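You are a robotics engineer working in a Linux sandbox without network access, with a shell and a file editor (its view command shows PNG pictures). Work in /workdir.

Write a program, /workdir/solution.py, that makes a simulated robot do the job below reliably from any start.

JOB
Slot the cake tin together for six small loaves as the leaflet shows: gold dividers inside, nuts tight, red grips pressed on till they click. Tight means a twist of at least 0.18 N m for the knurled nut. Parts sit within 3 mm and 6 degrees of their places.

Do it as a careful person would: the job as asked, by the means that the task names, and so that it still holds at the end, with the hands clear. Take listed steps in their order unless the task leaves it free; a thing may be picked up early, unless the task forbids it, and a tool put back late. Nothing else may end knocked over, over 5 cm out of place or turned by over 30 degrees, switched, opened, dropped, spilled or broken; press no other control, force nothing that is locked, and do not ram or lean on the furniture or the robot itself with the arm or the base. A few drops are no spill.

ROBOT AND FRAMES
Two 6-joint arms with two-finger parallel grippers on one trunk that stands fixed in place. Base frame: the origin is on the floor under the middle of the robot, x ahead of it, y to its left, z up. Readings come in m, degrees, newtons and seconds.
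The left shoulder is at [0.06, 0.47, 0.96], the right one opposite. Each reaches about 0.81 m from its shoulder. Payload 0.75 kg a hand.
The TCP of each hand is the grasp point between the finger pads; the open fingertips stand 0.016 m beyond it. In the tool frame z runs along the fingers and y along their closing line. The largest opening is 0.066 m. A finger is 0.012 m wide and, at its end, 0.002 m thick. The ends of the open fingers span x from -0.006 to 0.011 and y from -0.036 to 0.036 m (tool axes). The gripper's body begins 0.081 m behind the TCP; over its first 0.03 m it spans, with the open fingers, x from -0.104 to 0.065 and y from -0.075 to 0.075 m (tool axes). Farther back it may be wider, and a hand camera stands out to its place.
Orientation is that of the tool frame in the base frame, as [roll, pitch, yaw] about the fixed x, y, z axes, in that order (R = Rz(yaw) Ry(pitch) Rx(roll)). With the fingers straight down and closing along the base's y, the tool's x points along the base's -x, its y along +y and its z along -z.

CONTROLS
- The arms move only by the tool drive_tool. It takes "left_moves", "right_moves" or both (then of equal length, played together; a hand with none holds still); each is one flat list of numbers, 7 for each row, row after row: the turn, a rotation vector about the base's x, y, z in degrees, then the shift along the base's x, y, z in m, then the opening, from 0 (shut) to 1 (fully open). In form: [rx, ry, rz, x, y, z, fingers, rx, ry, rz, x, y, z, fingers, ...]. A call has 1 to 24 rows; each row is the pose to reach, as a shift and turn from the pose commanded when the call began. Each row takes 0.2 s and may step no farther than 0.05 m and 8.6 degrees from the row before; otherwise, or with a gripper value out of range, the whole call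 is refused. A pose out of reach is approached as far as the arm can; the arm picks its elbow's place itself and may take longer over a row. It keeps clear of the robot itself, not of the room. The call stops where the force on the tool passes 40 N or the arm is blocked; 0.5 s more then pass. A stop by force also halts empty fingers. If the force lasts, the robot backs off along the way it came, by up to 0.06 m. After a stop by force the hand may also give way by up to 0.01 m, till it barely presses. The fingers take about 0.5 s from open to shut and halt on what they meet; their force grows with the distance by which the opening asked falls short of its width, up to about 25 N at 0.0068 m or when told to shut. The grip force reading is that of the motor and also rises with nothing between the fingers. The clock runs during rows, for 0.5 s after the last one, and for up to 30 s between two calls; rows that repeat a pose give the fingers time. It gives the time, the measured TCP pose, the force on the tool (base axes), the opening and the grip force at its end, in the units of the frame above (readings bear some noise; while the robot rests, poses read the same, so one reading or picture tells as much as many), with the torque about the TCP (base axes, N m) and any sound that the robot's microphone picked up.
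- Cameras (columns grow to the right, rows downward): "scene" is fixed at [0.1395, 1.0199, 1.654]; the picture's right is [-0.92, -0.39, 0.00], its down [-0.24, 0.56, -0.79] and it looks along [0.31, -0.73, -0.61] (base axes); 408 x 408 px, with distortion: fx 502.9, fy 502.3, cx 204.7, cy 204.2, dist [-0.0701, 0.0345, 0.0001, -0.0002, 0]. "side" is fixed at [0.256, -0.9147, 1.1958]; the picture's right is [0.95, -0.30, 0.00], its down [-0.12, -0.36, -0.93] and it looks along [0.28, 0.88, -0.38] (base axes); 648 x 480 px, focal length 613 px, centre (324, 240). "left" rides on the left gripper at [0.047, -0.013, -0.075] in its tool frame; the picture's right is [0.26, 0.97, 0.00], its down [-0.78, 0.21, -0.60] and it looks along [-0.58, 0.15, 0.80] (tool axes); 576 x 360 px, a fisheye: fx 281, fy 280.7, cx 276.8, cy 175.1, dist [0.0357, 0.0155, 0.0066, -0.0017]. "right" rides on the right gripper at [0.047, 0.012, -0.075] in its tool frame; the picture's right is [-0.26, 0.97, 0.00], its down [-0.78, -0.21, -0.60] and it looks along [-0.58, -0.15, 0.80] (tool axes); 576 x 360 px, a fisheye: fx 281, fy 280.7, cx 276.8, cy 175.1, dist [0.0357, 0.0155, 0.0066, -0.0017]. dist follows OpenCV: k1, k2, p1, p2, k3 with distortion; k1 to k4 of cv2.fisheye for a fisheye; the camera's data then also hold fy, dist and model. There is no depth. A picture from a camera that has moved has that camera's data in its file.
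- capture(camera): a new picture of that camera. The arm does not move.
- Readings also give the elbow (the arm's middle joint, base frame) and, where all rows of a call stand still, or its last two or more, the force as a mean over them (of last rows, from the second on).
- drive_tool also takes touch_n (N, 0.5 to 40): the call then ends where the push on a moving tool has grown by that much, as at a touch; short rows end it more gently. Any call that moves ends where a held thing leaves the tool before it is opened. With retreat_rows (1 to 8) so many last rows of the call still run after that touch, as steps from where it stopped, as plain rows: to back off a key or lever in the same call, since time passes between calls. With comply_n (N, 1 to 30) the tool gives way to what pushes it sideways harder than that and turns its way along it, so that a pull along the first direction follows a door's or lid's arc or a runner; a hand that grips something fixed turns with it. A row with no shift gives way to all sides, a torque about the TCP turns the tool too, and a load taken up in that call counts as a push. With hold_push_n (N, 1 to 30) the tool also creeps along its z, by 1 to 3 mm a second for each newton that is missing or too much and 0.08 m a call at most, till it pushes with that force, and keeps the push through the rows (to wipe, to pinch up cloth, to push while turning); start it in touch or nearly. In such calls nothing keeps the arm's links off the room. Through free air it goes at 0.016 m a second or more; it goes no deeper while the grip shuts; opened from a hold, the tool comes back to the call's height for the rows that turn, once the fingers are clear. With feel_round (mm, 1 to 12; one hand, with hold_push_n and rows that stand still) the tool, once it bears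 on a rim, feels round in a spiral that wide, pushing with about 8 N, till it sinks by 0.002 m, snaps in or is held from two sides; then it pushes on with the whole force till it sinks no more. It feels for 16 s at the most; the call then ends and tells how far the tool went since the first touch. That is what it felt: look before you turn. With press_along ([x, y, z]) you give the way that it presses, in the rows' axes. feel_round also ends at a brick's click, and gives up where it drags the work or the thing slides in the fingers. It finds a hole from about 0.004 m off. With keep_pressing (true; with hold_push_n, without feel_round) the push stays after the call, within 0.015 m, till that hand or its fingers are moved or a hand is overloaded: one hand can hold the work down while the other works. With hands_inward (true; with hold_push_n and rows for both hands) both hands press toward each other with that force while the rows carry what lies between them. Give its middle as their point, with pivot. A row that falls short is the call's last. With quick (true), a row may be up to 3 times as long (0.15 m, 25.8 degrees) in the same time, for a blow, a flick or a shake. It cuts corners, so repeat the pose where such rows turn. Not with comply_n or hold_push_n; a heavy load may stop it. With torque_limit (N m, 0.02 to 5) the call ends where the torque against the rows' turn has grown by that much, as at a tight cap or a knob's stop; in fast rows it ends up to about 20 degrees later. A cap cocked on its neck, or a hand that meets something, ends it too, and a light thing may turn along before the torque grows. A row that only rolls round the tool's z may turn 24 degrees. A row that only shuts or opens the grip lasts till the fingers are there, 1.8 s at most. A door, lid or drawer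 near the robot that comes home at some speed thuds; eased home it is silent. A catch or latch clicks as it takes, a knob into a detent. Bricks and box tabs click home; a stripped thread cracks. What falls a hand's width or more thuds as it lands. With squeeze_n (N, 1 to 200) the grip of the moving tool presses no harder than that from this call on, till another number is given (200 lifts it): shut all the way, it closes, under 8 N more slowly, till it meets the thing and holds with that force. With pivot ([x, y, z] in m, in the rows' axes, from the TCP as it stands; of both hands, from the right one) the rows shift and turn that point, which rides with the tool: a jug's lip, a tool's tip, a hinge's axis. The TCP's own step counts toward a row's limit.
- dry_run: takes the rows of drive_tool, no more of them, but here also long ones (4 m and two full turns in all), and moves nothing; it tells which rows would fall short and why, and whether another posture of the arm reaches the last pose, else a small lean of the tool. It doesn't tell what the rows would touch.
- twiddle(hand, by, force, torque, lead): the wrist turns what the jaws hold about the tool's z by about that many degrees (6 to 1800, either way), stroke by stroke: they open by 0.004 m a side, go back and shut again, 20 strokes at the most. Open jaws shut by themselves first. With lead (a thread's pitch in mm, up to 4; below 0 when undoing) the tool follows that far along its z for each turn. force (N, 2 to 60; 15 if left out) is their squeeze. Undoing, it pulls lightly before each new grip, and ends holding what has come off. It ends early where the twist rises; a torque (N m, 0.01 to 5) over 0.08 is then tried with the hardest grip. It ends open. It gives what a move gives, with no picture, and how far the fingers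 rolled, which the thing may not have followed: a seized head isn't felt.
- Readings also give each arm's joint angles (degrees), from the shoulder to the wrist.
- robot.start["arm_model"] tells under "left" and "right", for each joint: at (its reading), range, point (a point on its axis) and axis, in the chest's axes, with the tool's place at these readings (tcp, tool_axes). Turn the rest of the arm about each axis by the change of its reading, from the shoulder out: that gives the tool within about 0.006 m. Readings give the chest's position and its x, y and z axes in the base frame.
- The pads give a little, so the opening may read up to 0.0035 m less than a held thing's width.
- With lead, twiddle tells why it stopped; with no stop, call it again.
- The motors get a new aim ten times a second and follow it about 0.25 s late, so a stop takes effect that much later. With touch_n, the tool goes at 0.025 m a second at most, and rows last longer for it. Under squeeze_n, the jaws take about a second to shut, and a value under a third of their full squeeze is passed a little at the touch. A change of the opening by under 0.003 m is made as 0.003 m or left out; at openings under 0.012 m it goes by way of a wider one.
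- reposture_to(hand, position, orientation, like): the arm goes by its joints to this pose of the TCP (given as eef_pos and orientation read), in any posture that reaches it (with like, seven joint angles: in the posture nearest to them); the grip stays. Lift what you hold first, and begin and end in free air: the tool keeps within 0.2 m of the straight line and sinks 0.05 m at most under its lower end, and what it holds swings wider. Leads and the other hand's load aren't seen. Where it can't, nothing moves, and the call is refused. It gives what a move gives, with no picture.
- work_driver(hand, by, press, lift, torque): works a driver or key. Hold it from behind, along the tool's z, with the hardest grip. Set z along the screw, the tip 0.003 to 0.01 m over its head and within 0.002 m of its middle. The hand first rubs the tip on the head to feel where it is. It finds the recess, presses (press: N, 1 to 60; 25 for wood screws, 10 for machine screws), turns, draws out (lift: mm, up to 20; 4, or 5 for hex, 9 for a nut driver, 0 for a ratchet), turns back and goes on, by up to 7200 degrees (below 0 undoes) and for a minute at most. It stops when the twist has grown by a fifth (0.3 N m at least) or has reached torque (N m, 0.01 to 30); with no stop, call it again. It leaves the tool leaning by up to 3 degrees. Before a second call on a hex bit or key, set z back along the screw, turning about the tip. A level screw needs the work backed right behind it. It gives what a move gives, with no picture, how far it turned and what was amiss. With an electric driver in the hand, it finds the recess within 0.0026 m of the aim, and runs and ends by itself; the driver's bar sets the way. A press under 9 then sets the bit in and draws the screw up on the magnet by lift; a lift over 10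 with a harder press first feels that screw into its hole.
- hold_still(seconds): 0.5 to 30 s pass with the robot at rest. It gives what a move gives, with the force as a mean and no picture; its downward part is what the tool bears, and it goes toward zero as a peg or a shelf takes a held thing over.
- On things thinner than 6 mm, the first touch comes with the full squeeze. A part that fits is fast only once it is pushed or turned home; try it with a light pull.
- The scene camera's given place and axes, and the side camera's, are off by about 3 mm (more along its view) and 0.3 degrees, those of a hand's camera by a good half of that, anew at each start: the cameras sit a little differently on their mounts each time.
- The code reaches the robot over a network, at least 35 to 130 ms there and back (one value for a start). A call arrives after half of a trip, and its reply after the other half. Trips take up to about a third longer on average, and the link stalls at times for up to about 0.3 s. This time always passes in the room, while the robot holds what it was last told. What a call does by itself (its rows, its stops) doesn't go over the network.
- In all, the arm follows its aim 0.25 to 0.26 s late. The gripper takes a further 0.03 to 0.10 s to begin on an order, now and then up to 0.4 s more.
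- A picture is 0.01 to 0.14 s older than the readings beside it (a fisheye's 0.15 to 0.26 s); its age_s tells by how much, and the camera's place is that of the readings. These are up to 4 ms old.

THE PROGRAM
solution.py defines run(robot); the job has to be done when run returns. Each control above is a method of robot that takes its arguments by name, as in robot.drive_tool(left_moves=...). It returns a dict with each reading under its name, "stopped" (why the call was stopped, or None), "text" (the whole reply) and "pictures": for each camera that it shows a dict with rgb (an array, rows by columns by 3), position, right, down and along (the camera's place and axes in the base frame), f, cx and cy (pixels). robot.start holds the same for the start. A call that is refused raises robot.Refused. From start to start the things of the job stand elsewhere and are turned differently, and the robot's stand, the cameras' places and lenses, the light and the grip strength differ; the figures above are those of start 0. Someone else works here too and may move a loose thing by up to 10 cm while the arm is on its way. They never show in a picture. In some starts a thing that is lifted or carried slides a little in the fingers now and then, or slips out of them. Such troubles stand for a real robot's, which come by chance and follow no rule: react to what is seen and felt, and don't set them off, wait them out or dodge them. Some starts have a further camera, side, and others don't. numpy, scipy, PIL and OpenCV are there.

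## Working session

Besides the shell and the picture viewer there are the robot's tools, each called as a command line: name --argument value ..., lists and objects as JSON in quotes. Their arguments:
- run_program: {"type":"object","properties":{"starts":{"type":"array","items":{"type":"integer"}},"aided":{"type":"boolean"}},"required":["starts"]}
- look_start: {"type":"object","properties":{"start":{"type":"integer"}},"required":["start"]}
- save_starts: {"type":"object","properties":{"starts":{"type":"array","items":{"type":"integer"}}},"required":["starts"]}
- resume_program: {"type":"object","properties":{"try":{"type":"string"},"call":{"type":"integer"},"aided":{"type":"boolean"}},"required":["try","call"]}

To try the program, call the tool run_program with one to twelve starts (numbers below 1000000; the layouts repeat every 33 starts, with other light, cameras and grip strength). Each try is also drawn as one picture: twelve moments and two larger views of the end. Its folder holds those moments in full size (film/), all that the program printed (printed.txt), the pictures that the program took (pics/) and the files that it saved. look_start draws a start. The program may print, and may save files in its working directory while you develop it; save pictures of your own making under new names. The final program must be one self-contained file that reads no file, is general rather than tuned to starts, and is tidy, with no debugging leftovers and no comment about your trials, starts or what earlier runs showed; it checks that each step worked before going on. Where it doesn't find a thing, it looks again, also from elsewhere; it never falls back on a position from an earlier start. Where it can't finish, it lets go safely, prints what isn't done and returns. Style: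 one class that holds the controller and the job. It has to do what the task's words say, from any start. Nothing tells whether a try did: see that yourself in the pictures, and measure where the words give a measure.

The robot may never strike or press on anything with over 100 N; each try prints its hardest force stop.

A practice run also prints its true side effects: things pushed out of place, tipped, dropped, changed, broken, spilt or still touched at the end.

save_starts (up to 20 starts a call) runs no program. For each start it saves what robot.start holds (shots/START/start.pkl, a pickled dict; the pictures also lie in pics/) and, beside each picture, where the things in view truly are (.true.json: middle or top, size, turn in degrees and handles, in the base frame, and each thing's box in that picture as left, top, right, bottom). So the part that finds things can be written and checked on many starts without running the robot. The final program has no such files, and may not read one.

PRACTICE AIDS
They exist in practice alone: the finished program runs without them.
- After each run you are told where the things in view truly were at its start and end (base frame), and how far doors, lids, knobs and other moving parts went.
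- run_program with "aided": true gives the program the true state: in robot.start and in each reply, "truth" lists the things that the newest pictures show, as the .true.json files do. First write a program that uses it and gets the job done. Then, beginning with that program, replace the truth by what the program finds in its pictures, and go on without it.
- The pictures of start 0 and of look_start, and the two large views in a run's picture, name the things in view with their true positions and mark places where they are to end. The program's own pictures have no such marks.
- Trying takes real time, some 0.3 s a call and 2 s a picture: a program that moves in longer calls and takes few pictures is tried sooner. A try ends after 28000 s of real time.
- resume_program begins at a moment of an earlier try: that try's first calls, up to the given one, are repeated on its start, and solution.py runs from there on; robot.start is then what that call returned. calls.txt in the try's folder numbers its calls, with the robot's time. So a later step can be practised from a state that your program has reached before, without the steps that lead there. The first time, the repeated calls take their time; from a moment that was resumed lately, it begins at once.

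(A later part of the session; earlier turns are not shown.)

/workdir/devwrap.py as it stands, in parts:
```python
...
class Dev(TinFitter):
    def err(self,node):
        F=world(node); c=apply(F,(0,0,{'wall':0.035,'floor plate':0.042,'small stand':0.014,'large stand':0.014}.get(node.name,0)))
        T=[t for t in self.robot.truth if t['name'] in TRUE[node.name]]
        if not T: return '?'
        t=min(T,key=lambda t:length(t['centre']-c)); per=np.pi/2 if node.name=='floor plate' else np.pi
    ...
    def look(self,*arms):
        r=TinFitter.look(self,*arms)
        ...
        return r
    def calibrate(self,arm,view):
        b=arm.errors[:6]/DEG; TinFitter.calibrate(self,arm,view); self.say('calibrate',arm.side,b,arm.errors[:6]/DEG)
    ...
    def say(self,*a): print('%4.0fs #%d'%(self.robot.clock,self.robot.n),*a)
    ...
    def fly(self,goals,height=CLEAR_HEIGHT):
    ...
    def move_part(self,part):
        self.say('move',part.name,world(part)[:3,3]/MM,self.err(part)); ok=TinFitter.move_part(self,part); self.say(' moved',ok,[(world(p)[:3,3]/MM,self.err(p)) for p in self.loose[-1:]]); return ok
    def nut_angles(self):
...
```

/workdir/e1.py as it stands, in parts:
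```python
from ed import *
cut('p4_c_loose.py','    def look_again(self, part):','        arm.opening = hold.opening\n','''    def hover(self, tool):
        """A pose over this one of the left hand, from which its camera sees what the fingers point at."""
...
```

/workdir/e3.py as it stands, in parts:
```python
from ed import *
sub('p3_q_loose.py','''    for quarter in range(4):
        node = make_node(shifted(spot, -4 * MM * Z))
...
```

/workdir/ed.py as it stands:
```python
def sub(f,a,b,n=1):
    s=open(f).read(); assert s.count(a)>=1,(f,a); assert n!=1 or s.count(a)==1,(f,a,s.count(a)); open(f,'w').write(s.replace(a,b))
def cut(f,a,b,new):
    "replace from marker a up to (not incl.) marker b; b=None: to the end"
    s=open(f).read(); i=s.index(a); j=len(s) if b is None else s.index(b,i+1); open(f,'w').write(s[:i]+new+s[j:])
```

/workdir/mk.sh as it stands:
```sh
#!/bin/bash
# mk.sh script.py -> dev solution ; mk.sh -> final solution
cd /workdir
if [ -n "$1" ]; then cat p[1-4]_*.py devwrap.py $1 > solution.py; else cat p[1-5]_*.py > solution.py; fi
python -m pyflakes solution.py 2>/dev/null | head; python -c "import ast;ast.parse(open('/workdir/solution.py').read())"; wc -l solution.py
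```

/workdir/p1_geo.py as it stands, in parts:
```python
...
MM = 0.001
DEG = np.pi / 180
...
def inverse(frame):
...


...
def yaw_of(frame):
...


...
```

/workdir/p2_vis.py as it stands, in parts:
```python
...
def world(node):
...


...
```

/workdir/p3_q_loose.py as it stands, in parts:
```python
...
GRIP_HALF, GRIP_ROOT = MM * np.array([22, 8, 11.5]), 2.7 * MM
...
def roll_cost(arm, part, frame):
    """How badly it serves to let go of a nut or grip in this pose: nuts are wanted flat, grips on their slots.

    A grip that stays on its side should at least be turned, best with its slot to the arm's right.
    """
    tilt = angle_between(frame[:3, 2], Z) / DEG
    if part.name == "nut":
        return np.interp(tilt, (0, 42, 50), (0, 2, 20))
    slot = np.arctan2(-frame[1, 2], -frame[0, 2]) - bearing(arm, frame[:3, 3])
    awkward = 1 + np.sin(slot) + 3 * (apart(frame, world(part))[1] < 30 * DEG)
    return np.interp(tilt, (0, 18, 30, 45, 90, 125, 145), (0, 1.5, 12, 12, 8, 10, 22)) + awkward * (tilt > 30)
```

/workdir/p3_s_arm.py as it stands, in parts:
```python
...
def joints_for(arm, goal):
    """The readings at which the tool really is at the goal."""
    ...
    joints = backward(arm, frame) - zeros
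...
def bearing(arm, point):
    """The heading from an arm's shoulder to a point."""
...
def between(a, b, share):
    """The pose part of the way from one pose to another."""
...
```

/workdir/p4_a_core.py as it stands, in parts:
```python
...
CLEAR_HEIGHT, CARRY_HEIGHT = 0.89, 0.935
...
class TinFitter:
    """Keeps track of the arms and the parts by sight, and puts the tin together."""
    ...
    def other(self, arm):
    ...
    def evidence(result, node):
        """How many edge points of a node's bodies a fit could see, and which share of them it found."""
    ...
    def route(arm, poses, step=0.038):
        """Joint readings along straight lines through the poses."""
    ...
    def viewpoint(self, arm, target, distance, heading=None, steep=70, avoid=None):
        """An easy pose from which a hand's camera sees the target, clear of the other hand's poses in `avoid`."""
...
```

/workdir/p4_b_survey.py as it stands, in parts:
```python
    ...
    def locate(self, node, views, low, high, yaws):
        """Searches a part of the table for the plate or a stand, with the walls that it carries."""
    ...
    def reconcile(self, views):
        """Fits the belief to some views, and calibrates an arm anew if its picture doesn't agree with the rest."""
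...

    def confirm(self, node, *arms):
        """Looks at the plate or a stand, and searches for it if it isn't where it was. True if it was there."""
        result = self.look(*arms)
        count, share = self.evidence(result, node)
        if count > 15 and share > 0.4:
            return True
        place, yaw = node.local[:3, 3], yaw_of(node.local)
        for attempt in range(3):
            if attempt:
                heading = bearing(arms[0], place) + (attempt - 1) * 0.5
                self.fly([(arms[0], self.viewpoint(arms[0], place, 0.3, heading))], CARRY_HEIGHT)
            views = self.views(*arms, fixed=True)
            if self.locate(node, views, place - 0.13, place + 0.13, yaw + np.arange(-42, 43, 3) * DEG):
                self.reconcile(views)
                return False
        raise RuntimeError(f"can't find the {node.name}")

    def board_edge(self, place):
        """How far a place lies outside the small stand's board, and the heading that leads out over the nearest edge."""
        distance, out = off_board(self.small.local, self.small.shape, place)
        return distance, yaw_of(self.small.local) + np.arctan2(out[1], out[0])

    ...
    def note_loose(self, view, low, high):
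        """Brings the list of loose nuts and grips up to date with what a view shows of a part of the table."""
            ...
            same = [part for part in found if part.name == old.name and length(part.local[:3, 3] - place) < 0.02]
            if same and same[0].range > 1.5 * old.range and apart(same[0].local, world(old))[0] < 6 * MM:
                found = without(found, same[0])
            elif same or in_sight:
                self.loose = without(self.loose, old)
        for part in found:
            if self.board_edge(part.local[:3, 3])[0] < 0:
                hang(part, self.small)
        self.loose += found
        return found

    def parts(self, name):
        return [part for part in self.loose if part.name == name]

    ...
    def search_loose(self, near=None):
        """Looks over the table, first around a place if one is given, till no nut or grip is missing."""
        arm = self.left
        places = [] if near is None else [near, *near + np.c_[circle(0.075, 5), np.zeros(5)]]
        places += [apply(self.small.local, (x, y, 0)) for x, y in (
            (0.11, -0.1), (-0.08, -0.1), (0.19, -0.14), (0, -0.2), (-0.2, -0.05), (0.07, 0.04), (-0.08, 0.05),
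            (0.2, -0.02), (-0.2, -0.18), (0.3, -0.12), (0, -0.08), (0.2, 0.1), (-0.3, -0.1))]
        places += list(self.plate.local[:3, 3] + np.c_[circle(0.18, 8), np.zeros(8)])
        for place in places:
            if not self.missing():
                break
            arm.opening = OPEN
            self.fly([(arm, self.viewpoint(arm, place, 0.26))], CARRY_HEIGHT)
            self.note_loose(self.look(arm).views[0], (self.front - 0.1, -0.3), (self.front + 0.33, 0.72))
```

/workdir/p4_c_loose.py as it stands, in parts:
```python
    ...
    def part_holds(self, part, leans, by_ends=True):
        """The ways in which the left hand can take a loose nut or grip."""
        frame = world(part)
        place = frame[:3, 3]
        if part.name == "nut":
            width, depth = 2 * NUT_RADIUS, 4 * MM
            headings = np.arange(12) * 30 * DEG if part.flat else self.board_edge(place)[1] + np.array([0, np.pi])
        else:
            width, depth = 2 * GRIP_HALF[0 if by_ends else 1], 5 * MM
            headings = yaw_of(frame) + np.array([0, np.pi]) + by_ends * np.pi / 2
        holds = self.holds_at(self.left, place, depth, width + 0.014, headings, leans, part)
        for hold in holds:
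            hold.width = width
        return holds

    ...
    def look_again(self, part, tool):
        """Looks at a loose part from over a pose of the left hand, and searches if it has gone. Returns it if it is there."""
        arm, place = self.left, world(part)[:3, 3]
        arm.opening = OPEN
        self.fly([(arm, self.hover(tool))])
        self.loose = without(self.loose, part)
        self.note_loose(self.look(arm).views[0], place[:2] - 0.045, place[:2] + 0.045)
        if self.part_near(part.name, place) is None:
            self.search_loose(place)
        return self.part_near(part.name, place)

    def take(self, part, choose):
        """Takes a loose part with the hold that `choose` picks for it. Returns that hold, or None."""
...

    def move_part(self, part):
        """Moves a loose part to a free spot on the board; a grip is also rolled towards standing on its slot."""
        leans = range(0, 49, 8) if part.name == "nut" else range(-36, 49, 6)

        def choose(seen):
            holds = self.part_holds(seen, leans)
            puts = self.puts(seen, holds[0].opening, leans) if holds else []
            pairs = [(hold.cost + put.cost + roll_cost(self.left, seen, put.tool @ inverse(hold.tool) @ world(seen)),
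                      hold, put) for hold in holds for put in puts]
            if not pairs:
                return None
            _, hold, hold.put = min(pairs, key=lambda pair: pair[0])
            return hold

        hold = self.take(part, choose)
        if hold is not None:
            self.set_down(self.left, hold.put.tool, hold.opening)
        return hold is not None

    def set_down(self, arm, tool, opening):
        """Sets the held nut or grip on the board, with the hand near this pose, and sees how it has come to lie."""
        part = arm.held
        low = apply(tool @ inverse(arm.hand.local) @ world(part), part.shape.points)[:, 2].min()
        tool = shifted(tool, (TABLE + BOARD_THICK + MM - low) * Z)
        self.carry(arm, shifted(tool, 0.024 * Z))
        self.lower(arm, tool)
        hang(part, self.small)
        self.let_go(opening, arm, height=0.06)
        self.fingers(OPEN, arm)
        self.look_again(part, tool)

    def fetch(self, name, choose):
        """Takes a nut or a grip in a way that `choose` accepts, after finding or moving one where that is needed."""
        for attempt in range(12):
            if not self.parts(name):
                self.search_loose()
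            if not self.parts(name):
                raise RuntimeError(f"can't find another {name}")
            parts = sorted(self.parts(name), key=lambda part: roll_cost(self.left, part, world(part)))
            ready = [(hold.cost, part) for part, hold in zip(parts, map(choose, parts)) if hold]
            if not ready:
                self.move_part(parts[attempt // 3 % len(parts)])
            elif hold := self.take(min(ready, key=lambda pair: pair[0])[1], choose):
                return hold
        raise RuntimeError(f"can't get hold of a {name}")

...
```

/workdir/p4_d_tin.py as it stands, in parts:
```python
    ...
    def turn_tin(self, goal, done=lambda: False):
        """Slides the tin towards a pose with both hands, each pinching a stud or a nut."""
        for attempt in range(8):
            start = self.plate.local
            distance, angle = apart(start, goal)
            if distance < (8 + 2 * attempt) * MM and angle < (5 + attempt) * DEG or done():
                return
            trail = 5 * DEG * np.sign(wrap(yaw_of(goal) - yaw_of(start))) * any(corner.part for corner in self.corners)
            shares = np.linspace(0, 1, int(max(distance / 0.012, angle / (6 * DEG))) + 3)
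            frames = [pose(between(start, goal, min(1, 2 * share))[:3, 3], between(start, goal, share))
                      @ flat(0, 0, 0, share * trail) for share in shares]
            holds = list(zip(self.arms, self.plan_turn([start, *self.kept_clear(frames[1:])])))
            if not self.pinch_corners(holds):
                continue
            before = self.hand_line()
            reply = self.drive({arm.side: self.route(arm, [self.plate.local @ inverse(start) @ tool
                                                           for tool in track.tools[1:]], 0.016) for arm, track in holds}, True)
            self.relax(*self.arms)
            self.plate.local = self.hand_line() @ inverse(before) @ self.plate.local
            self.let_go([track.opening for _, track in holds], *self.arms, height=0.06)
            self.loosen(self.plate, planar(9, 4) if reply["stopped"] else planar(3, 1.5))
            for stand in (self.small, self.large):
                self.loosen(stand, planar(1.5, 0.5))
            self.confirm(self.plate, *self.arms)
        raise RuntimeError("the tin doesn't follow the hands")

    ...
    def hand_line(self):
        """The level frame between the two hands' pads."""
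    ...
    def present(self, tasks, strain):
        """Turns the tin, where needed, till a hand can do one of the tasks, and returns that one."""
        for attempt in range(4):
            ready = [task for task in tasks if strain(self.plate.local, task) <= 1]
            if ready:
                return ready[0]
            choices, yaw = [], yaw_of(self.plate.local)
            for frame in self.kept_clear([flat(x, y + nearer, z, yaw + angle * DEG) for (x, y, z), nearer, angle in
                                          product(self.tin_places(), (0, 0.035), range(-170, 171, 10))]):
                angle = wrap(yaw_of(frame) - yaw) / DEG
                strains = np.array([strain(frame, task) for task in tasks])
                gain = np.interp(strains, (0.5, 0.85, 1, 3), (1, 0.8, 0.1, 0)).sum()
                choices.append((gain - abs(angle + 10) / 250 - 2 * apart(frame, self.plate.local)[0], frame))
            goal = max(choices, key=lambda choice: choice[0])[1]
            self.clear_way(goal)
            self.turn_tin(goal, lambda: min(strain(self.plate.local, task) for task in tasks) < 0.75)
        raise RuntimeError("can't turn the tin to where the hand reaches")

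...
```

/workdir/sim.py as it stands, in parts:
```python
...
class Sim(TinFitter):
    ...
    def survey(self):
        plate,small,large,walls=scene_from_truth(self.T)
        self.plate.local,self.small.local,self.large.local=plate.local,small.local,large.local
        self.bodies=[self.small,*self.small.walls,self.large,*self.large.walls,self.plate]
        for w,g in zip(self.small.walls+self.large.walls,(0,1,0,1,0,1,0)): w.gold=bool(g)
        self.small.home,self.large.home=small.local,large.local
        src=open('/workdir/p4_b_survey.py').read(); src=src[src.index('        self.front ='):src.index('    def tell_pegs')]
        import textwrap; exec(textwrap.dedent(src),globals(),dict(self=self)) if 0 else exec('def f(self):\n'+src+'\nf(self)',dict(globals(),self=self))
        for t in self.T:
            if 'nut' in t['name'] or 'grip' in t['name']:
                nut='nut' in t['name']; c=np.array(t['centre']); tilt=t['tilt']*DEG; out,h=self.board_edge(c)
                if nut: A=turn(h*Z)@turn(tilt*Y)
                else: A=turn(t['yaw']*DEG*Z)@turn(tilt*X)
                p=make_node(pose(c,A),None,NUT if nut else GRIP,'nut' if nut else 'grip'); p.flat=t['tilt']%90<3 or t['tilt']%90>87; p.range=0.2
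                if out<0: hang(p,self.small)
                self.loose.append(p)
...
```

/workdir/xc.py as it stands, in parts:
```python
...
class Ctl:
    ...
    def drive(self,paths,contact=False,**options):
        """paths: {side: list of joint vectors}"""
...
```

```bash
cd /workdir && cat runs/067_start57/log.txt runs/068_start69/log.txt
```

```text
 772s #534     l [5.5 0.8 8.1] g5.0 [ 0.7 -0.9 -0.3] r [ 1.7  1.3 10.8] g5.0 [0.8 3.1 0.1] -44.0 0
 772s #534 rows {'left': 32, 'right': 25}
 774s #536     l [5.5 0.7 8. ] g5.3 [ 1.1 -7.5  0.3] r [ 1.3  1.6 10.7] g5.0 [ 4.3  4.8 -0.3] -48.0 0
 775s #538     l [5.4 0.8 7.9] g5.0 [-0.7 -6.4  0.4] r [ 1.8  2.3 10.5] g5.3 [6.4 4.7 0.2] -53.0 0
 776s #540     l [3.6 0.1 8.5] g5.3 [-2.7 -3.4 -0.1] r [ 0.2 -0.2 11.4] g5.0 [ 1.5 -5.  -0.4] -58.0 0
 777s #542     l [5.  0.6 8.3] g5.0 [-0.3 -2.4 -0.1] r [ 0.6  1.1 11.1] g5.3 [-0.1 -7.6  0.1] -64.0 0
 778s #544     l [ 4.4 -0.7  8.3] g5.3 [-2.  -0.5  0.5] r [ 0.6 -0.2 11.1] g5.0 [  0.1 -15.2   4.5] -67.0 0
 779s #546     l [ 4.8 -0.8  8.2] g5.3 [-2.2  2.9  3.7] r [ 1.1  0.5 10.4] g5.0 [  0.1 -20.6   8.1] -71.0 0
 780s #548     l [4.6 0.3 8.2] g5.3 [-2.1  2.1  1.9] r [2.4 0.  8.4] g5.3 [  2.8 -17.5   3.7] -75.0 0
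 782s #550     l [5.1 0.  8.1] g5.3 [-4.5  5.6  7. ] r [ 2.5 -0.1  8. ] g5.3 [  4.4 -16.    5.4] -80.0 0
 783s #552     l [ 5.6 -0.1  7.9] g5.3 [-9.3 11.5  7.3] r [ 2.8 -0.5  8. ] g5.0 [  2.1 -18.3   4.3] -86.0 0
 784s #554     l [6.6 1.6 7.4] g5.3 [-9.9 14.6  9.6] r [2.8 1.5 7.2] g5.3 [  1.5 -22.4   7.4] -91.0 0
   [stop] 786s row 2 (left hand): the held thing left the tool; the commanded p
 787s #558     l [41.1 31.1  4.3] g0.0 [ 1.3 -0.4 -1.4] r [6.2 0.4 3.7] g5.0 [0.1 1.3 1.4] -107.0 0
end calls 558 t 787.3
 614s #462     l [1.7 1.  9.3] g5.0 [ 1.4 -5.3  0.4] r [1.9 0.3 9.4] g5.0 [1.6 2.3 0.5] -46.0 0
 614s #462 rows {'left': 32, 'right': 34}
 615s #464     l [0.2 0.1 9.5] g5.3 [-0.9 -6.8  0.8] r [ 1.3 -0.4  9.9] g5.0 [ 6.3  2.5 -0.4] -51.0 0
 616s #466     l [1.2 0.9 9.4] g5.3 [-2.3 -6.1  0.1] r [ 0.6 -0.1  9.8] g5.3 [8.6 3.8 0.1] -56.0 0
 618s #468     l [0.3 0.1 9.7] g5.0 [-5.3 -4.5  0.4] r [ 0.9 -1.5  9.8] g5.3 [ 9.4 -2.6 -0.2] -60.0 0
 619s #470     l [0.5 0.4 9.6] g5.3 [-5.4  2.1  2.9] r [ 1.1 -1.7  9.6] g5.3 [  3.  -13.9   1.5] -67.0 0
 620s #472     l [1.9 1.1 9.4] g5.0 [-4.9  2.5  2.2] r [ 1.1 -0.8  9.5] g5.0 [  4.4 -14.8   4.3] -72.0 0
 621s #474     l [2.4 1.9 9.5] g5.3 [-4.5  5.1  3. ] r [ 1.8 -0.   9.1] g5.3 [  3.6 -16.7   5.3] -78.0 0
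 622s #476     l [ 3.  -0.5  9.5] g5.0 [-3.6  5.7  3.7] r [ 2.2 -0.9  9.1] g5.3 [  4.2 -17.    4.1] -83.0 0
 623s #478     l [3.2 2.8 9.6] g5.3 [-1.1  7.1  3.4] r [2.1 1.6 9.1] g5.3 [ 5.  -8.8  0.2] -94.0 0
 624s #480     l [4.3 1.6 9.4] g5.3 [0.5 5.2 0.9] r [2.7 2.9 8.6] g5.3 [  0.3 -15.5   7. ] -101.0 0
 625s #482     l [4.4 0.1 9.2] g5.0 [2.1 7.5 4.9] r [4.7 0.3 6.7] g5.3 [ -2.3 -23.8  10.5] -106.0 0
   [stop] 627s row 2 (right hand): the held thing left the tool; the commanded 
 628s #486     l [4.5 0.2 9.3] g5.0 [ 1.  -1.2 -0.3] r [ 43.5 -45.2  -4.3] g0.0 [-0.5 -1.3 -0.2] -110.0 0
end calls 486 t 628.3
```

```bash
cd /workdir && python - <<'E'
from ed import *
sub('p4_d_tin.py','''            before = self.hand_line()
            reply = self.drive({arm.side: self.route(arm, [self.plate.local @ inverse(start) @ tool
                                                           for tool in track.tools[1:]], 0.016) for arm, track in holds}, True)
''','''            before, since = self.hand_line(), self.plate.local @ inverse(start)
            # Both paths have the same steps, or the hands would pull against each other.
            reply = self.drive({arm.side: [joints_for(arm, since @ between(*ends, share))
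                                           for ends in zip(track.tools, track.tools[1:]) for share in (0.5, 1)]
                                for arm, track in holds}, True)
''')
E
./mk.sh s8.py; cat p4_g_grips.py; cat p2_w_sweep.py
```

```text
2971 solution.py

    # ---- grips

    def grip_tools(self, frame, side):
        """Tool poses, by their lean, that hold a grip in its place on a side wall."""
        seat = frame @ side.seat
        heading = yaw_of(facing(seat, bearing(self.left, seat[:3, 3])))
        return {lean: pinch(seat[:3, 3], hand_axes(heading, lean * DEG), 5 * MM) for lean in range(0, 33, 8)}

    def grip_efforts(self, frame, side):
        return {lean: effort(self.left, shifted(tool, 0.02 * Z)) + lean / 150
                for lean, tool in self.grip_tools(frame, side).items()}

    def grip_strain(self, frame, side):
        """How awkward it is to press on a grip there; it takes the table under that place to bear the push."""
        overhang = self.front - 0.035 - (frame @ side.seat)[0, 3]
        return max(1 + overhang / 0.04, min(self.grip_efforts(frame, side).values()))

    def choose_grip_hold(self, grip, side):
        if not grip.flat or world(grip)[2, 2] < 0.9:
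            return None
        efforts = self.grip_efforts(self.plate.local, side)
        leans = [lean for lean in efforts if efforts[lean] <= max(1, min(efforts.values()))]
        holds = [hold for hold in self.part_holds(grip, leans, by_ends=False) if hold.raised < MM]
        return min(holds, key=lambda hold: hold.cost + 2 * efforts[hold.lean] ** 2, default=None)

    def press(self, arm, clicks):
        """Pushes straight down, harder and harder, till one more click is heard, the hand slips or the push is very firm."""
        lowest = arm.hand.local[2, 3] - 7 * MM
        for force in range(4, 61, 4):
            lead = SOFTNESS * (-force * jacobian(arm, arm.joints)[2])
            aim = self.aim_for(arm, arm.joints, np.clip(lead / (0.2 * DEG), -1, 1)) + lead
            reply = self.send({arm.side: [aim] * 2}, True)
            if (self.clicks > clicks or reply["stopped"] or reply[arm.side + "_ft_force"][2] > 34
                    or arm.hand.local[2, 3] < lowest):
                break
        self.relax(arm)
        return self.clicks > clicks

    def set_grip(self, side):
        """Brings the held grip's slot down over a side wall. False if it doesn't go on."""
        arm, grip = self.left, self.left.held
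        heading = yaw_of(self.grip_tools(self.plate.local, side)[0] @ inverse(arm.hand.local) @ world(grip))
        side.seat = inverse(self.plate.local) @ facing(self.plate.local @ side.seat, heading)
        side.seat[0, 3] = self.walls_shift() / 2
        tool = self.tool_for(arm, side.seat)
        self.watch(self.right, (self.plate.local @ side.seat)[:3, 3], tool)
        self.carry(arm, shifted(tool, 0.04 * Z))
        for height in (0.026, *[0.018] * 5):
            self.see_held(arm, self.right)
            tool = self.tool_for(arm, side.seat)
            self.go([(arm, shifted(tool, height * Z))], 0.8 * MM, 0.012)
            if height < 0.02 and self.lower(arm, tool, 6 * MM) < 7 * MM:
                return True
        return False

    def press_from_above(self, side):
        """Presses on a grip that sits on its wall with the shut fingertips. True if it clicks."""
        arm, efforts = self.left, self.grip_efforts(self.plate.local, side)
        axes = self.grip_tools(self.plate.local, side)[min(efforts, key=efforts.get)][:3, :3]
        arm.opening = 0
        for height in (0.05, 0.012):
            tool = pinch(apply(world(side.part), GRIP_HALF[2] * Z), axes, 0)
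            self.fly([(arm, shifted(tool, height * Z))])
            self.confirm(self.plate, arm)
        clicks = self.clicks
        self.lower(arm, shifted(pinch(apply(world(side.part), GRIP_HALF[2] * Z), axes, 0), -3 * MM * Z), 6 * MM)
        clicked = self.press(arm, clicks)
        self.rise(0.05, arm)
        return clicked

    def fit_grip_on(self, side):
        arm = self.left
        if side.part is None:
            hold, clicks = self.fetch("grip", lambda grip: self.choose_grip_hold(grip, side)), self.clicks
            if not self.set_grip(side):
                raise RuntimeError("a grip doesn't go on to its wall")
            self.install(arm.held, side)
            arm.held = None
            side.done = self.press(arm, clicks)
            self.let_go(hold.opening, arm, height=0.06)
            self.look(*self.arms)
        for _ in range(2):
            side.done = side.done or self.press_from_above(side)
        if not side.done:
            self.fallen.append(side.part)
            raise RuntimeError("a grip doesn't click")


# ------------------------------------------------------ searching the table

def table_grid(low, high, height, size):
    """Points (rows along x, columns along y) of a level grid."""
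    x, y = np.meshgrid(np.arange(low[0], high[0], size), np.arange(low[1], high[1], size), indexing="ij")
    return np.stack([x, y, np.full_like(x, height)], -1)


def grid_pixels(view, grid, solids):
    """Where a grid shows in a view, and which of its points can be seen."""
    camera = world(view.node)
    pixels = project(view.shot, apply(inverse(camera), grid))
    coarse = grid[::4, ::4]
    covered = hidden(camera[:3, 3], coarse.reshape(-1, 3), [*solids, *view.solids]).reshape(coarse.shape[:2])
    covered = cv2.resize(covered.astype(np.uint8), grid.shape[1::-1], interpolation=cv2.INTER_NEAREST)
    return pixels, (pick_up(view.free, pixels) > 0.99) & (covered == 0) & in_picture(view.shot, pixels)


def edge_maps(views, grid, solids, angles):
    """For each direction on the table, how well the pictures show a level edge at each grid point."""
    maps = np.zeros((len(angles), *grid.shape[:2]), np.float32)
    for view in views:
        pixels, seen = grid_pixels(view, grid, solids)
        dx, dy = view.slopes
        tensor = cv2.GaussianBlur(np.dstack([np.sum(a * b, 2) for a, b in ((dx, dx), (dx, dy), (dy, dy))]),
                                  (0, 0), view.blur)
        xx, xy, yy = np.moveaxis(pick_up(tensor, pixels), -1, 0)
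        faint = (0.05 / view.blur * pick_up(view.level, pixels, 255)) ** 2
        along_x, along_y = (np.moveaxis(np.gradient(pixels, axis=axis), -1, 0).astype(np.float32) for axis in (0, 1))
        for layer, angle in zip(maps, angles):
            u, v = float(np.cos(angle)) * along_x + float(np.sin(angle)) * along_y
            beside = (xx * u * u + 2 * xy * u * v + yy * v * v) / (u * u + v * v + 1e-9)
            score = cv2.dilate((xx + yy - beside) / (xx + yy + faint + 8 * beside), np.ones((2, 2), np.uint8))
            layer += seen * (score - 0.7 * cv2.blur(score, (9, 9)) - 0.05)
    return maps


def sweep(views, node, bodies, low, high, yaws, solids=(), size=4 * MM, count=3):
    """The likeliest poses on the table of a node and its bodies, judged by their long level edges."""
    lines = []
    for body in bodies:
        frame, rows = inverse(world(node)) @ world(body), body.shape.lines
        lines.append(np.c_[apply(frame, rows[:, :3] + np.abs(rows[:, 6:9]) * Z), rows[:, 3:6] @ frame[:3, :3].T])
    lines = np.vstack(lines)
    border = int(length(lines[:, :2]).max() / size) + 2
    quarter = 30
    angles = np.arange(2 * quarter) * np.pi / (2 * quarter)
    steps = np.unique(np.round(np.asarray(yaws) / angles[1]).astype(int))
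    used = np.unique(np.r_[steps, steps + quarter] % len(angles))
    merit = 0
    for height in {lines[:, 2].min().round(3), lines[:, 2].max().round(3)}:
        level = lines[(np.abs(lines[:, 2] - height) < 2.5 * MM) & (np.abs(lines[:, 5]) < 0.1)]
        grid = table_grid(np.subtract(low, border * size), np.add(high, border * size), TABLE + height, size)
        maps = dict(zip(used, edge_maps(views, grid, solids, angles[used])))
        rows, columns = np.array(grid.shape[:2]) - 2 * border
        sums = np.zeros((len(steps), rows, columns), np.float32)
        for total, step in zip(sums, steps):
            cells = np.round(level[:, :3] @ turn(step * angles[1] * Z).T / size).astype(int) + border
            for (i, j, _), across in zip(cells, np.abs(level[:, 4]) > 0.5):
                total += maps[(step + quarter * across) % len(angles)][i:i + rows, j:j + columns]
        merit = merit + sums
    peaks = np.argwhere(merit == maximum_filter(merit, 7))
    peaks = peaks[np.argsort(-merit[tuple(peaks.T)])[:count]]
    return [(flat(low[0] + i * size, low[1] + j * size, TABLE, steps[k] * angles[1]), merit[k, i, j])
            for k, i, j in peaks]
```

resume_program --try "065_start57" --call 517 --aided true

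```text
start 57: the program ran to its end; ended at 799 s after 63 calls; force stops 0; side effects: tin floor is still touched; picture: runs/069_start57/film.png
truly, at the start (base frame, m): tin floor plate middle [0.531, 0.099, 0.782], turned -86.0 degrees; side wall middle [0.565, 0.38, 0.783], turned -90.0 degrees; side wall middle [0.675, 0.38, 0.783], turned -90.0 degrees; middle divider middle [0.62, 0.38, 0.783], turned -90.0 degrees; end wall middle [0.529, -0.132, 0.783], turned 7.0 degrees; end wall middle [0.542, -0.252, 0.783], turned 7.0 degrees; cross divider middle [0.535, -0.192, 0.783], turned 7.0 degrees; cross divider middle [0.549, -0.311, 0.783], turned 7.0 degrees; knurled nut middle [0.504, 0.422, 0.755], turned 68.0 degrees; knurled nut middle [0.391, 0.41, 0.755], turned 119.0 degrees; knurled nut middle [0.425, 0.347, 0.755], turned -90.0 degrees; knurled nut middle [0.375, 0.278, 0.752], turned 52.0 degrees; tin grip middle [0.508, 0.489, 0.756], turned 51.0 degrees; tin grip middle [0.506, 0.322, 0.756], turned -109.0 degrees; small wall stand middle [0.545, 0.38, 0.754], turned -90.0 degrees; large wall stand middle [0.539, -0.222, 0.754], turned -83.0 degrees
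truly, at the end (base frame, m): tin floor plate middle [0.452, 0.098, 0.782], turned -162.0 degrees; side wall middle [0.425, 0.184, 0.779], turned -162.0 degrees; side wall middle [0.48, 0.012, 0.779], turned -162.0 degrees; middle divider middle [0.452, 0.098, 0.779], turned -162.0 degrees; end wall middle [0.366, 0.071, 0.779], turned -72.0 degrees; end wall middle [0.538, 0.126, 0.779], turned -72.0 degrees; cross divider middle [0.424, 0.089, 0.779], turned -72.0 degrees; cross divider middle [0.481, 0.108, 0.779], turned -72.0 degrees; knurled nut middle [0.475, 0.426, 0.755], turned 68.0 degrees; knurled nut middle [0.362, 0.415, 0.755], turned 119.0 degrees; knurled nut middle [0.396, 0.352, 0.755], turned -90.0 degrees; knurled nut middle [0.575, 0.034, 0.821], turned -13.0 degrees; tin grip middle [0.48, 0.493, 0.756], turned 51.0 degrees; tin grip middle [0.477, 0.326, 0.756], turned -110.0 degrees; small wall stand middle [0.516, 0.384, 0.754], turned -90.0 degrees; cake tin leaflet middle [0.852, 0.12, 0.873], turned -98.0 degrees
```

```bash
cd /workdir && cat runs/069_start57/log.txt
```

```text
 774s #538     l [ 3.7  1.  10.7] g5.0 [-0.3  1.6 -1.2] r [ 4.2  1.3 13. ] g5.0 [ 2.3  1.3 -0.6] -44.0 0
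 774s #538 rows {'left': 42, 'right': 42}
 776s #540     l [ 3.7  0.8 10.2] g5.3 [ 2.3 -9.9 -0.7] r [ 3.6  1.5 13.1] g5.0 [ 5.5  5.4 -0.1] -47.0 0
 777s #542     l [ 3.7  0.3 10.4] g5.0 [-1.  -8.1 -0.2] r [ 3.2  2.  13.3] g5.3 [5.3 5.8 0.1] -52.0 0
 778s #544     l [ 3.3  0.9 10.5] g5.0 [-0.4 -8.  -1. ] r [ 3.5  2.4 13.3] g5.3 [5.3 4.9 0.5] -58.0 0
 779s #546     l [ 2.1  2.3 10.8] g5.0 [ 0.1 -5.6  0.9] r [ 2.2  1.5 13.7] g5.0 [3.1 1.  3. ] -63.0 0
 780s #548     l [ 1.7  0.7 10.8] g5.0 [ 0.1 -7.3 -1.2] r [ 2.4  1.7 13.7] g5.0 [ 0.8 -2.4  3.4] -68.0 0
 781s #550     l [ 0.9  1.4 11.2] g5.0 [ 1.8 -6.9 -1.1] r [ 1.8  1.2 14. ] g5.0 [ 1.  -3.   3.3] -74.0 0
 783s #552     l [ 1.4 -0.2 11.2] g5.0 [ 0.  -5.5 -0.4] r [ 1.6  0.9 14.1] g5.3 [ 1.4 -4.3  4.4] -78.0 0
 784s #554     l [ 1.2 -0.1 10.7] g5.0 [-3.5 -4.1  8. ] r [ 1.5  0.4 14. ] g5.3 [ 0.5 -8.   3.7] -82.0 0
 785s #556     l [ 1.6 -0.3 10.7] g5.3 [-8.4  2.3  5.6] r [ 1.1  0.2 14.4] g5.0 [ 1.6 -5.   3. ] -88.0 0
 786s #558     l [ 1.7 -0.4 10.8] g5.0 [-9.2  3.8  5.8] r [ 1.6  1.  13.6] g5.0 [ 0.7 -6.7  3.5] -94.0 0
 787s #560     l [ 1.8  0.6 10.5] g5.0 [-10.7   7.   10.7] r [ 1.1  1.8 13.8] g5.0 [ 2.3 -8.9  5.9] -100.0 0
 788s #562     l [ 2.9  0.4 10.2] g5.0 [-7.1  4.7  4.8] r [ 1.   1.9 14.2] g5.3 [ 2.5 -7.7  4. ] -106.0 0
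 789s #564     l [ 2.9  0.6 10.1] g5.3 [-9.1  6.1  5.2] r [ 0.7  2.  14. ] g5.0 [ 2.2 -8.5  4.3] -112.0 0
 791s #566     l [ 3.3 -0.8 10.2] g5.0 [-7.5  6.   5.3] r [ 1.5 -0.1 13.5] g5.0 [ 0.5 -9.6  2.8] -117.0 0
 792s #568     l [ 3.9 -0.6  9.8] g5.3 [-8.1  7.6  7.2] r [ 1.9  0.1 13.2] g5.0 [ -0.5 -12.1   6.2] -122.0 0
 793s #570     l [ 3.1  0.1 10.1] g5.0 [-7.1  5.6  5.7] r [ 1.5  1.3 13.5] g5.3 [  0.4 -10.3   5.8] -130.0 0
 794s #572     l [ 4.4  0.2 10.2] g5.3 [-7.   5.1  4.3] r [ 1.9  1.2 13.2] g5.3 [ -0.6 -10.6   4.1] -136.0 0
 795s #574     l [ 5.2 -0.3  9.9] g5.0 [-6.4  5.2  2.9] r [ 2.9  1.1 12.7] g5.0 [ -4.3 -14.1   7. ] -142.0 0
 796s #576     l [ 3.8  0.2 10.3] g5.3 [-4.6  4.1  3. ] r [ 2.   0.9 13. ] g5.0 [ -5.7 -15.1   7.7] -150.0 0
 798s #578     l [ 5.7 -0.4 10. ] g5.0 [-7.1  5.9  2.5] r [ 3.7  0.9 12.2] g5.3 [ -3.6 -13.8   7.2] -156.0 0
 799s #580     l [ 5.6 -0.6 10.2] g5.3 [-5.9  5.4  2.6] r [ 4.7  0.1 11.5] g5.3 [ -5.9 -14.7   5.5] -162.0 0
end calls 580 t 798.7
```

```bash
cd /workdir && python - <<'E'
from ed import *
cut('p4_b_survey.py','    def confirm(self, node, *arms):','    def board_edge','''    def find_again(self, node, *arms):
        """Searches around its last place for the plate or a stand, with these hands' cameras and the fixed ones."""
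        place, views = node.local[:3, 3], self.views(*arms, fixed=True)
        found = self.locate(node, views, place - 0.13, place + 0.13, yaw_of(node.local) + np.arange(-42, 43, 3) * DEG)
        if found:
            self.reconcile(views)
        return found

    def confirm(self, node, *arms):
        """Looks at the plate or a stand, and searches for it if it isn't where it was. True if it was there."""
        count, share = self.evidence(self.look(*arms), node)
        if count > 15 and share > 0.4:
            return True
        for attempt in range(3):
            if attempt:
                heading = bearing(arms[0], node.local[:3, 3]) + (attempt - 1) * 0.5
                self.fly([(arms[0], self.viewpoint(arms[0], node.local[:3, 3], 0.3, heading))], CARRY_HEIGHT)
            if self.find_again(node, *arms):
                return False
        raise RuntimeError(f"can't find the {node.name}")

''')
sub('p4_b_survey.py','''    def parts(self, name):''','''    def scan(self, low, high):
        """Looks for nuts and grips with the left hand's camera, and first for the small stand if that has moved."""
        result = self.look(self.left)
        count, share = self.evidence(result, self.small)
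        if count > 40 and share < 0.33 and self.find_again(self.small, self.left):
            result = self.look(self.left)
        self.note_loose(result.views[0], low, high)

    def parts(self, name):''')
sub('p4_b_survey.py','self.note_loose(self.look(arm).views[0], (self.front - 0.1, -0.3), (self.front + 0.33, 0.72))','self.scan((self.front - 0.1, -0.3), (self.front + 0.33, 0.72))')
sub('p4_b_survey.py','''        self.loose += found
        return found
''','''        self.loose += found
''')
sub('p4_c_loose.py','self.note_loose(self.look(arm).views[0], place[:2] - 0.045, place[:2] + 0.045)','self.scan(place[:2] - 0.045, place[:2] + 0.045)')
sub('p4_c_loose.py','2 * GRIP_HALF[0 if by_ends else 1], 5 * MM','2 * GRIP_HALF[0 if by_ends else 1 if abs(frame[2, 2]) > 0.7 else 2], 5 * MM')
cut('p4_c_loose.py','    def move_part(self, part):','    def set_down','''    def plan_move(self, part):
        """The best hold by which to move a loose part to a free spot, with the way to set it down there, or None."""
        leans = range(0, 49, 8) if part.name == "nut" else range(-36, 49, 6)
        holds = self.part_holds(part, leans) or self.part_holds(part, leans, by_ends=False)
        puts = self.puts(part, holds[0].opening, leans) if holds else []
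        pairs = [(hold.cost + put.cost + roll_cost(self.left, part, put.tool @ inverse(hold.tool) @ world(part)), hold, put)
                 for hold in holds for put in puts]
        if not pairs:
            return None
        _, hold, hold.put = min(pairs, key=lambda pair: pair[0])
        return hold

    def move_part(self, part):
        """Moves a loose part to a free spot on the board; a grip is also rolled towards standing on its slot."""
        if hold := self.take(part, self.plan_move):
            self.set_down(self.left, hold.put.tool, hold.opening)

''')
sub('p4_c_loose.py','''            if not ready:
                self.move_part(parts[attempt // 3 % len(parts)])
            elif hold := self.take(min(ready, key=lambda pair: pair[0])[1], choose):
                return hold
''','''            if ready:
                if hold := self.take(min(ready, key=lambda pair: pair[0])[1], choose):
                    return hold
            elif movable := list(filter(self.plan_move, parts)):
                self.move_part(movable[attempt // 3 % len(movable)])
            else:
                self.loose = []
''')
sub('p3_q_loose.py','''    return np.interp(tilt, (0, 18, 30, 45, 90, 125, 145), (0, 1.5, 12, 12, 8, 10, 22)) + awkward * (tilt > 30)''',
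'''    upended = 40 * max(0, abs(frame[2, 0]) - 0.25)
    return np.interp(tilt, (0, 18, 30, 45, 90, 125, 145), (0, 1.5, 12, 12, 8, 10, 22)) + awkward * (tilt > 30) + upended''')
sub('devwrap.py',"ok=TinFitter.move_part(self,part); self.say(' moved',ok,[(world(p)[:3,3]/MM,self.err(p)) for p in self.loose[-1:]]); return ok","TinFitter.move_part(self,part); self.say(' moved',[(world(p)[:3,3]/MM,self.err(p)) for p in self.loose[-1:]])")
sub('devwrap.py',"    def calibrate(self,arm,view):","""    def find_again(self,node,*arms):
        b=node.local; ok=TinFitter.find_again(self,node,*arms); self.say(' find_again',node.name,ok,(node.local-b)[:2,3]/MM,self.err(node)); return ok
    def calibrate(self,arm,view):""")
E
grep -n "note_loose\|move_part" sim.py mock.py p[1-5]_*.py | cut -c1-160; ./mk.sh s6.py
```

```text
p4_b_survey.py:125:    def note_loose(self, view, low, high):
p4_b_survey.py:162:        self.note_loose(result.views[0], low, high)
p4_c_loose.py:111:    def move_part(self, part):
p4_c_loose.py:141:                self.move_part(movable[attempt // 3 % len(movable)])
p4_d_tin.py:153:                self.move_part(blocking[attempt % len(blocking)])
2965 solution.py
```

resume_program --try "065_start57" --call 648 --aided true

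```text
start 57: the program ran to its end; ended at 1605 s after 415 calls; force stops 0; side effects: none; picture: runs/070_start57/film.png
truly, at the start (base frame, m): tin floor plate middle [0.531, 0.099, 0.782], turned -86.0 degrees; side wall middle [0.565, 0.38, 0.783], turned -90.0 degrees; side wall middle [0.675, 0.38, 0.783], turned -90.0 degrees; middle divider middle [0.62, 0.38, 0.783], turned -90.0 degrees; end wall middle [0.529, -0.132, 0.783], turned 7.0 degrees; end wall middle [0.542, -0.252, 0.783], turned 7.0 degrees; cross divider middle [0.535, -0.192, 0.783], turned 7.0 degrees; cross divider middle [0.549, -0.311, 0.783], turned 7.0 degrees; knurled nut middle [0.504, 0.422, 0.755], turned 68.0 degrees; knurled nut middle [0.391, 0.41, 0.755], turned 119.0 degrees; knurled nut middle [0.425, 0.347, 0.755], turned -90.0 degrees; knurled nut middle [0.375, 0.278, 0.752], turned 52.0 degrees; tin grip middle [0.508, 0.489, 0.756], turned 51.0 degrees; tin grip middle [0.506, 0.322, 0.756], turned -109.0 degrees; small wall stand middle [0.545, 0.38, 0.754], turned -90.0 degrees; large wall stand middle [0.539, -0.222, 0.754], turned -83.0 degrees
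truly, at the end (base frame, m): tin floor plate middle [0.455, 0.104, 0.782], turned 112.0 degrees; side wall middle [0.539, 0.137, 0.779], turned 112.0 degrees; side wall middle [0.371, 0.07, 0.779], turned 112.0 degrees; middle divider middle [0.455, 0.104, 0.779], turned 112.0 degrees; end wall middle [0.421, 0.187, 0.779], turned -158.0 degrees; end wall middle [0.488, 0.02, 0.779], turned -158.0 degrees; cross divider middle [0.444, 0.131, 0.779], turned -158.0 degrees; cross divider middle [0.466, 0.076, 0.779], turned -158.0 degrees; knurled nut middle [0.327, 0.159, 0.821], turned 45.0 degrees; knurled nut middle [0.511, 0.232, 0.821], turned 179.0 degrees; knurled nut middle [0.583, 0.048, 0.821], turned -178.0 degrees; knurled nut middle [0.4, -0.024, 0.821], turned -104.0 degrees; tin grip middle [0.539, 0.137, 0.812], turned -68.0 degrees; tin grip middle [0.371, 0.07, 0.812], turned -69.0 degrees; small wall stand middle [0.542, 0.393, 0.754], turned -97.0 degrees
END wall 0.8 0.2 0.6 0.9 0.9 0.3 0.6 | nut 1.0 1.0 0.8 0.8 | grip 1.1 1.1 | tilt 0 | s 16 | l 13 []
```

```bash
cd /workdir && cut -c1-190 runs/070_start57/log.txt | uniq | grep -v "^ *[0-9]*s #[0-9]*    " | head -70
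```

```text
1024s #670 turned [444.4 108.9] -92 off [15.2 -7.4] 24.2 [-0.4  3.5  0. ] y0.4 t0 ['70@821', '-', '-', '150@821']
   look 672 l 0.26 n105 strain 2.0 24 - - - - - - - - - - -
1030s #675  find_again small stand True [ 9.5 47. ] [-1.9  4.5  0. ] y0.4 t0
1038s #678   search 1 views  ['n[ 8.6 43.7 -0.3] ', 'n[-2.1  4.2  0.4] ', 'n[-1.7  3.8  0.2] ', 'g[-1.3  3.5 -0. ] ', 'g[-1.1  4.5 -0.2] ']
1038s #678   look_again nut [380.3 480.5 755.7] lean -0 calls 8 None | old [-0.7  7.5  0.7] y60.2 t0
1085s #715   lower left 3.6 [ 0.4 -1.3] Fz 12.8
1092s #720   started True [0.3 0.8] gap 0.7 up -0.2 n827
1202s #782 nut True ['70@821', '67@821', '-', '146@821'] [-0.5  4.1  0. ] y-0.2 t0 grid [-0.1 -0.6  0.2] max 1.1
== checkpoint 6 call 783 t=1204
1244s #817   lower left 7.1 [-0.7 -1.7] Fz 12.7
1256s #830   lower left 3.5 [ 1.2 -0.9] Fz 15.6
1264s #835   started True [0.8 1.2] gap 0.6 up -0.4 n827
1380s #903 nut True ['70@821', '68@821', '294@821', '145@821'] [0.1 4.1 0. ] y0.2 t0 grid [ 0.1 -0.1  0.2] max 0.9
== checkpoint 6 call 904 t=1382
== checkpoint 7 call 904 t=1382
1382s #904 move grip [483.7 377.3 756. ] [-2.3  3.3 -0. ] y0.0 t90
1420s #924   lower left -1.4 [-3.1  0.3] Fz 1.4
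1425s #929  moved [(array([435. , 339.1, 759.3]), '[-2.   4.1  0.3] y-0.1 t0')]
1448s #942  held [-0.1  3.5 -1. ] y0.3 t0 | plate [0.2 4.1 0. ] y0.2 t0 | pad [ 0.3 -0.7  0.4  0.  -0.7 -0.1]
1454s #950  held [-0.5  3.5 -0.9] y0.3 t1 | plate [0.3 4.2 0. ] y0.2 t0 | pad [ 0.1 -0.3  0.8  0.1 -0.5 -0.1]
1464s #960   lower left 0.2 [-0.  -0.2] Fz 6.3
   [sound] 1470s #966 snap
1471s #967  press True steps 6 sank 0.8 lean 2
1474s #971 grip grid [ 0.6 -0.4  0.2] max 1.6
== checkpoint 7 call 972 t=1476
1476s #972 move grip [505.5 543.9 755.8] [-1.5  4.9 -0.2] y-0.7 t90
1506s #988   lower left -0.8 [-2.1 -0.4] Fz 9.5
1512s #993  moved [(array([488. , 362.2, 759.2]), '[-1.   3.2  0.2] y0.9 t0')]
1546s #1010  held [-0.2  3.4  0.1] y-0.3 t1 | plate [-0.   3.3  0. ] y0.8 t0 | pad [-0.7 -0.5  0.4 -0.1  1.3  0.5]
1552s #1018  held [-0.6  4.4  0.2] y0.1 t2 | plate [0.  3.5 0. ] y0.8 t0 | pad [-0.6 -0.6 -0.2 -0.2  1.9  0.3]
1562s #1028   lower left 1.4 [ 0.1 -0.4] Fz 8.7
   [sound] 1564s #1030 snap
1565s #1031  press True steps 2 sank 0.6 lean 17
1568s #1035 grip grid [ 0.3 -0.3  0.2] max 0.9
== checkpoint 7 call 1036 t=1569
== checkpoint 8 call 1036 t=1569
1594s #1055 slid small stand [  9.4 -31.3   0. ] got [ 10.7 -34.7] 0.1 [-1.2  4.8  0. ] y0.5 t0 gap 15.8
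1594s #1055 stand [-3.9 15.7] [-1.2  4.8  0. ] y0.5 t0
1600s #1058 stand [  0.6 -13.1] [0.3 3.  0. ] y-89.8 t0
== checkpoint 9 call 1059 t=1601
END wall 0.8 0.2 0.6 0.9 0.9 0.3 0.6 | nut 1.0 1.0 0.8 0.8 | grip 1.1 1.1 | tilt 0 | s 16 | l 13 []
end calls 1063 t 1604.2
```

```bash
cd /workdir && for s in 54 79; do echo "-- $s"; awk '/== checkpoint 2/{f=1} /== checkpoint 6/{exit} f' runs/065_start$s/log.txt | grep -v offset | cut -c1-170; done; echo; for r in 062 065; do for d in runs/${r}_*; do echo -n "$d: "; grep -o "in [0-9]* calls" $d/log.txt | awk '{printf $2" "}'; echo; done; done
```

```text
-- 54
== checkpoint 2 call 72 t=118
 135s #86 slid small stand [-50.    0.1  -0. ] got [-48.5   1.1] 0.1 [4.  2.3 0. ] y-0.1 t0 gap 1.6
 174s #119 lowered left 0.0 in 18 calls seat err 2.6 [-0.5 -1.3 -0.   4.3  0.1 -0.1] t6 [4.3]
 226s #161 lowered left 0.4 in 24 calls seat err 1.1 [ 0.2 -0.7 -1.9 -2.   0.1  0.3] t0 [-2.   5.5]
== checkpoint 3 call 162 t=228
 248s #180 slid small stand [14.5 -0.5  0. ] got [11.8 -2.6] 0.1 [2.9 1.7 0. ] y0.1 t0 gap 1.6
 289s #216 lowered left -0.3 in 18 calls seat err 0.9 [-0.6 -0.5 -0.4  0.3  0.  -0. ] t0 [0.  0.3 6. ]
== checkpoint 4 call 217 t=295
 365s #288 !! RuntimeError end_walls:2722/place_walls:2260/place_wall:2240/lower_wall:2852/lower_wall:2221
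Trouble: a wall doesn't go down into its place
 372s #294 recovered [3.1 2.4 0. ] y-0.5 t0
== checkpoint 4 call 295 t=374
 397s #323 lowered left 0.0 in 23 calls seat err 0.0 [-0.   0.5 -2.5  1.4 -0.1 -0.1] t0 []
   [stop] 410s row 4 (right hand): the held thing left the tool; the commanded 
 411s #334 !! RuntimeError end_walls:2722/place_walls:2260/place_wall:2239/lift_wall:2127/rise:1463/go:1456/drive:1399/send:1338
Trouble: the wall has slipped out of the fingers
 424s #343  shows wall True [ 2.1  1.1 -0.2] y-0.5 t0
 424s #343 recovered [2.6 3.4 0. ] y-0.5 t0
== checkpoint 4 call 344 t=425
 479s #394 lowered left -0.7 in 35 calls seat err 0.0 [ 0.1  0.6 -0.8  0.1 -0.1  0.1] t0 []
== checkpoint 5 call 395 t=481
 519s #430 lowered left -1.1 in 20 calls seat err 0.0 [ 0.4  1.1 -0.2  0.  -0.  -0.2] t0 []
 574s #481 lowered left -0.8 in 34 calls seat err 0.2 [ 0.6  1.1 -0.  -0.6 -0.2 -0.1] t0 []
-- 79
== checkpoint 2 call 149 t=229
 251s #166 slid small stand [-100.     0.2   -0. ] got [-100.6    3.8] 1.4 [-2.   3.4  0. ] y0.1 t0 gap 1.6
 295s #201 lowered left -0.2 in 20 calls seat err 1.0 [ 1.   0.1 -0.4 -0.1  0.   0.1] t0 [-0.1]
 344s #236 lowered left -0.8 in 21 calls seat err 2.4 [ 1.2 -1.4 -1.1 -1.6  0.1  0.3] t0 [-1.6  5.3]
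== checkpoint 3 call 237 t=346
 366s #250 slid small stand [64.5 -3.   0. ] got [59.6 -7.2] -2.4 [1.4 3.8 0. ] y-0.4 t0 gap 1.6
 406s #284 lowered left -0.1 in 16 calls seat err 0.5 [ 0.4 -0.3 -0.6  0.2 -0.1 -0. ] t0 [0.  0.2 5.6]
== checkpoint 4 call 285 t=413
 487s #354 !! RuntimeError end_walls:2722/place_walls:2260/place_wall:2240/lower_wall:2852/lower_wall:2221
Trouble: a wall doesn't go down into its place
 494s #360 recovered [ 1.1  0.5 -0. ] y0.0 t0
== checkpoint 4 call 361 t=496
 543s #410 lowered left -0.2 in 44 calls seat err 0.0 [ 0.6 -0.6 -0.2  0.   0.  -0. ] t0 []
 591s #450 lowered left -0.6 in 25 calls seat err 0.0 [ 0.6  1.1 -0.5  0.1 -0.  -0.2] t0 []
== checkpoint 5 call 451 t=593
 640s #493 lowered left -0.3 in 27 calls seat err 0.0 [ 0.7 -0.1 -1.2  1.  -0.  -0.2] t0 []
 685s #529 lowered left 0.0 in 21 calls seat err 0.0 [ 0.7  1.3 -0.  -0.1  0.  -0.3] t0 []

runs/062_start43: 19 22 19 24 28 25 27 
runs/062_start47: 18 22 22 23 26 25 25 28 
runs/062_start49: 19 17 16 30 19 24 25 
runs/062_start55: 21 24 27 19 27 20 22 28 
runs/062_start58: 23 23 18 23 20 24 26 
runs/062_start64: 18 21 22 23 27 24 22 27 
runs/062_start77: 21 22 23 44 48 27 28 
runs/062_start81: 18 23 23 26 22 25 28 
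runs/062_start84: 18 22 23 24 24 25 22 
runs/062_start86: 19 21 20 25 22 22 22 
runs/065_start54: 18 24 18 23 35 20 34 
runs/065_start56: 16 21 21 21 20 21 35 29 
runs/065_start57: 22 21 19 29 28 22 28 
runs/065_start59: 20 20 22 23 18 26 26 28 
runs/065_start60: 22 20 23 24 28 24 22 
runs/065_start63: 18 20 23 24 19 27 26 
runs/065_start65: 21 18 22 21 25 25 22 
runs/065_start69: 16 19 23 23 25 20 28 
runs/065_start79: 20 21 16 44 25 27 21 
runs/065_start85: 22 17 20 27 27 26 27 
runs/065_start94: 18 22 22 35 25 27 24 
runs/065_start95: 22 23 44 27 25 22 
```

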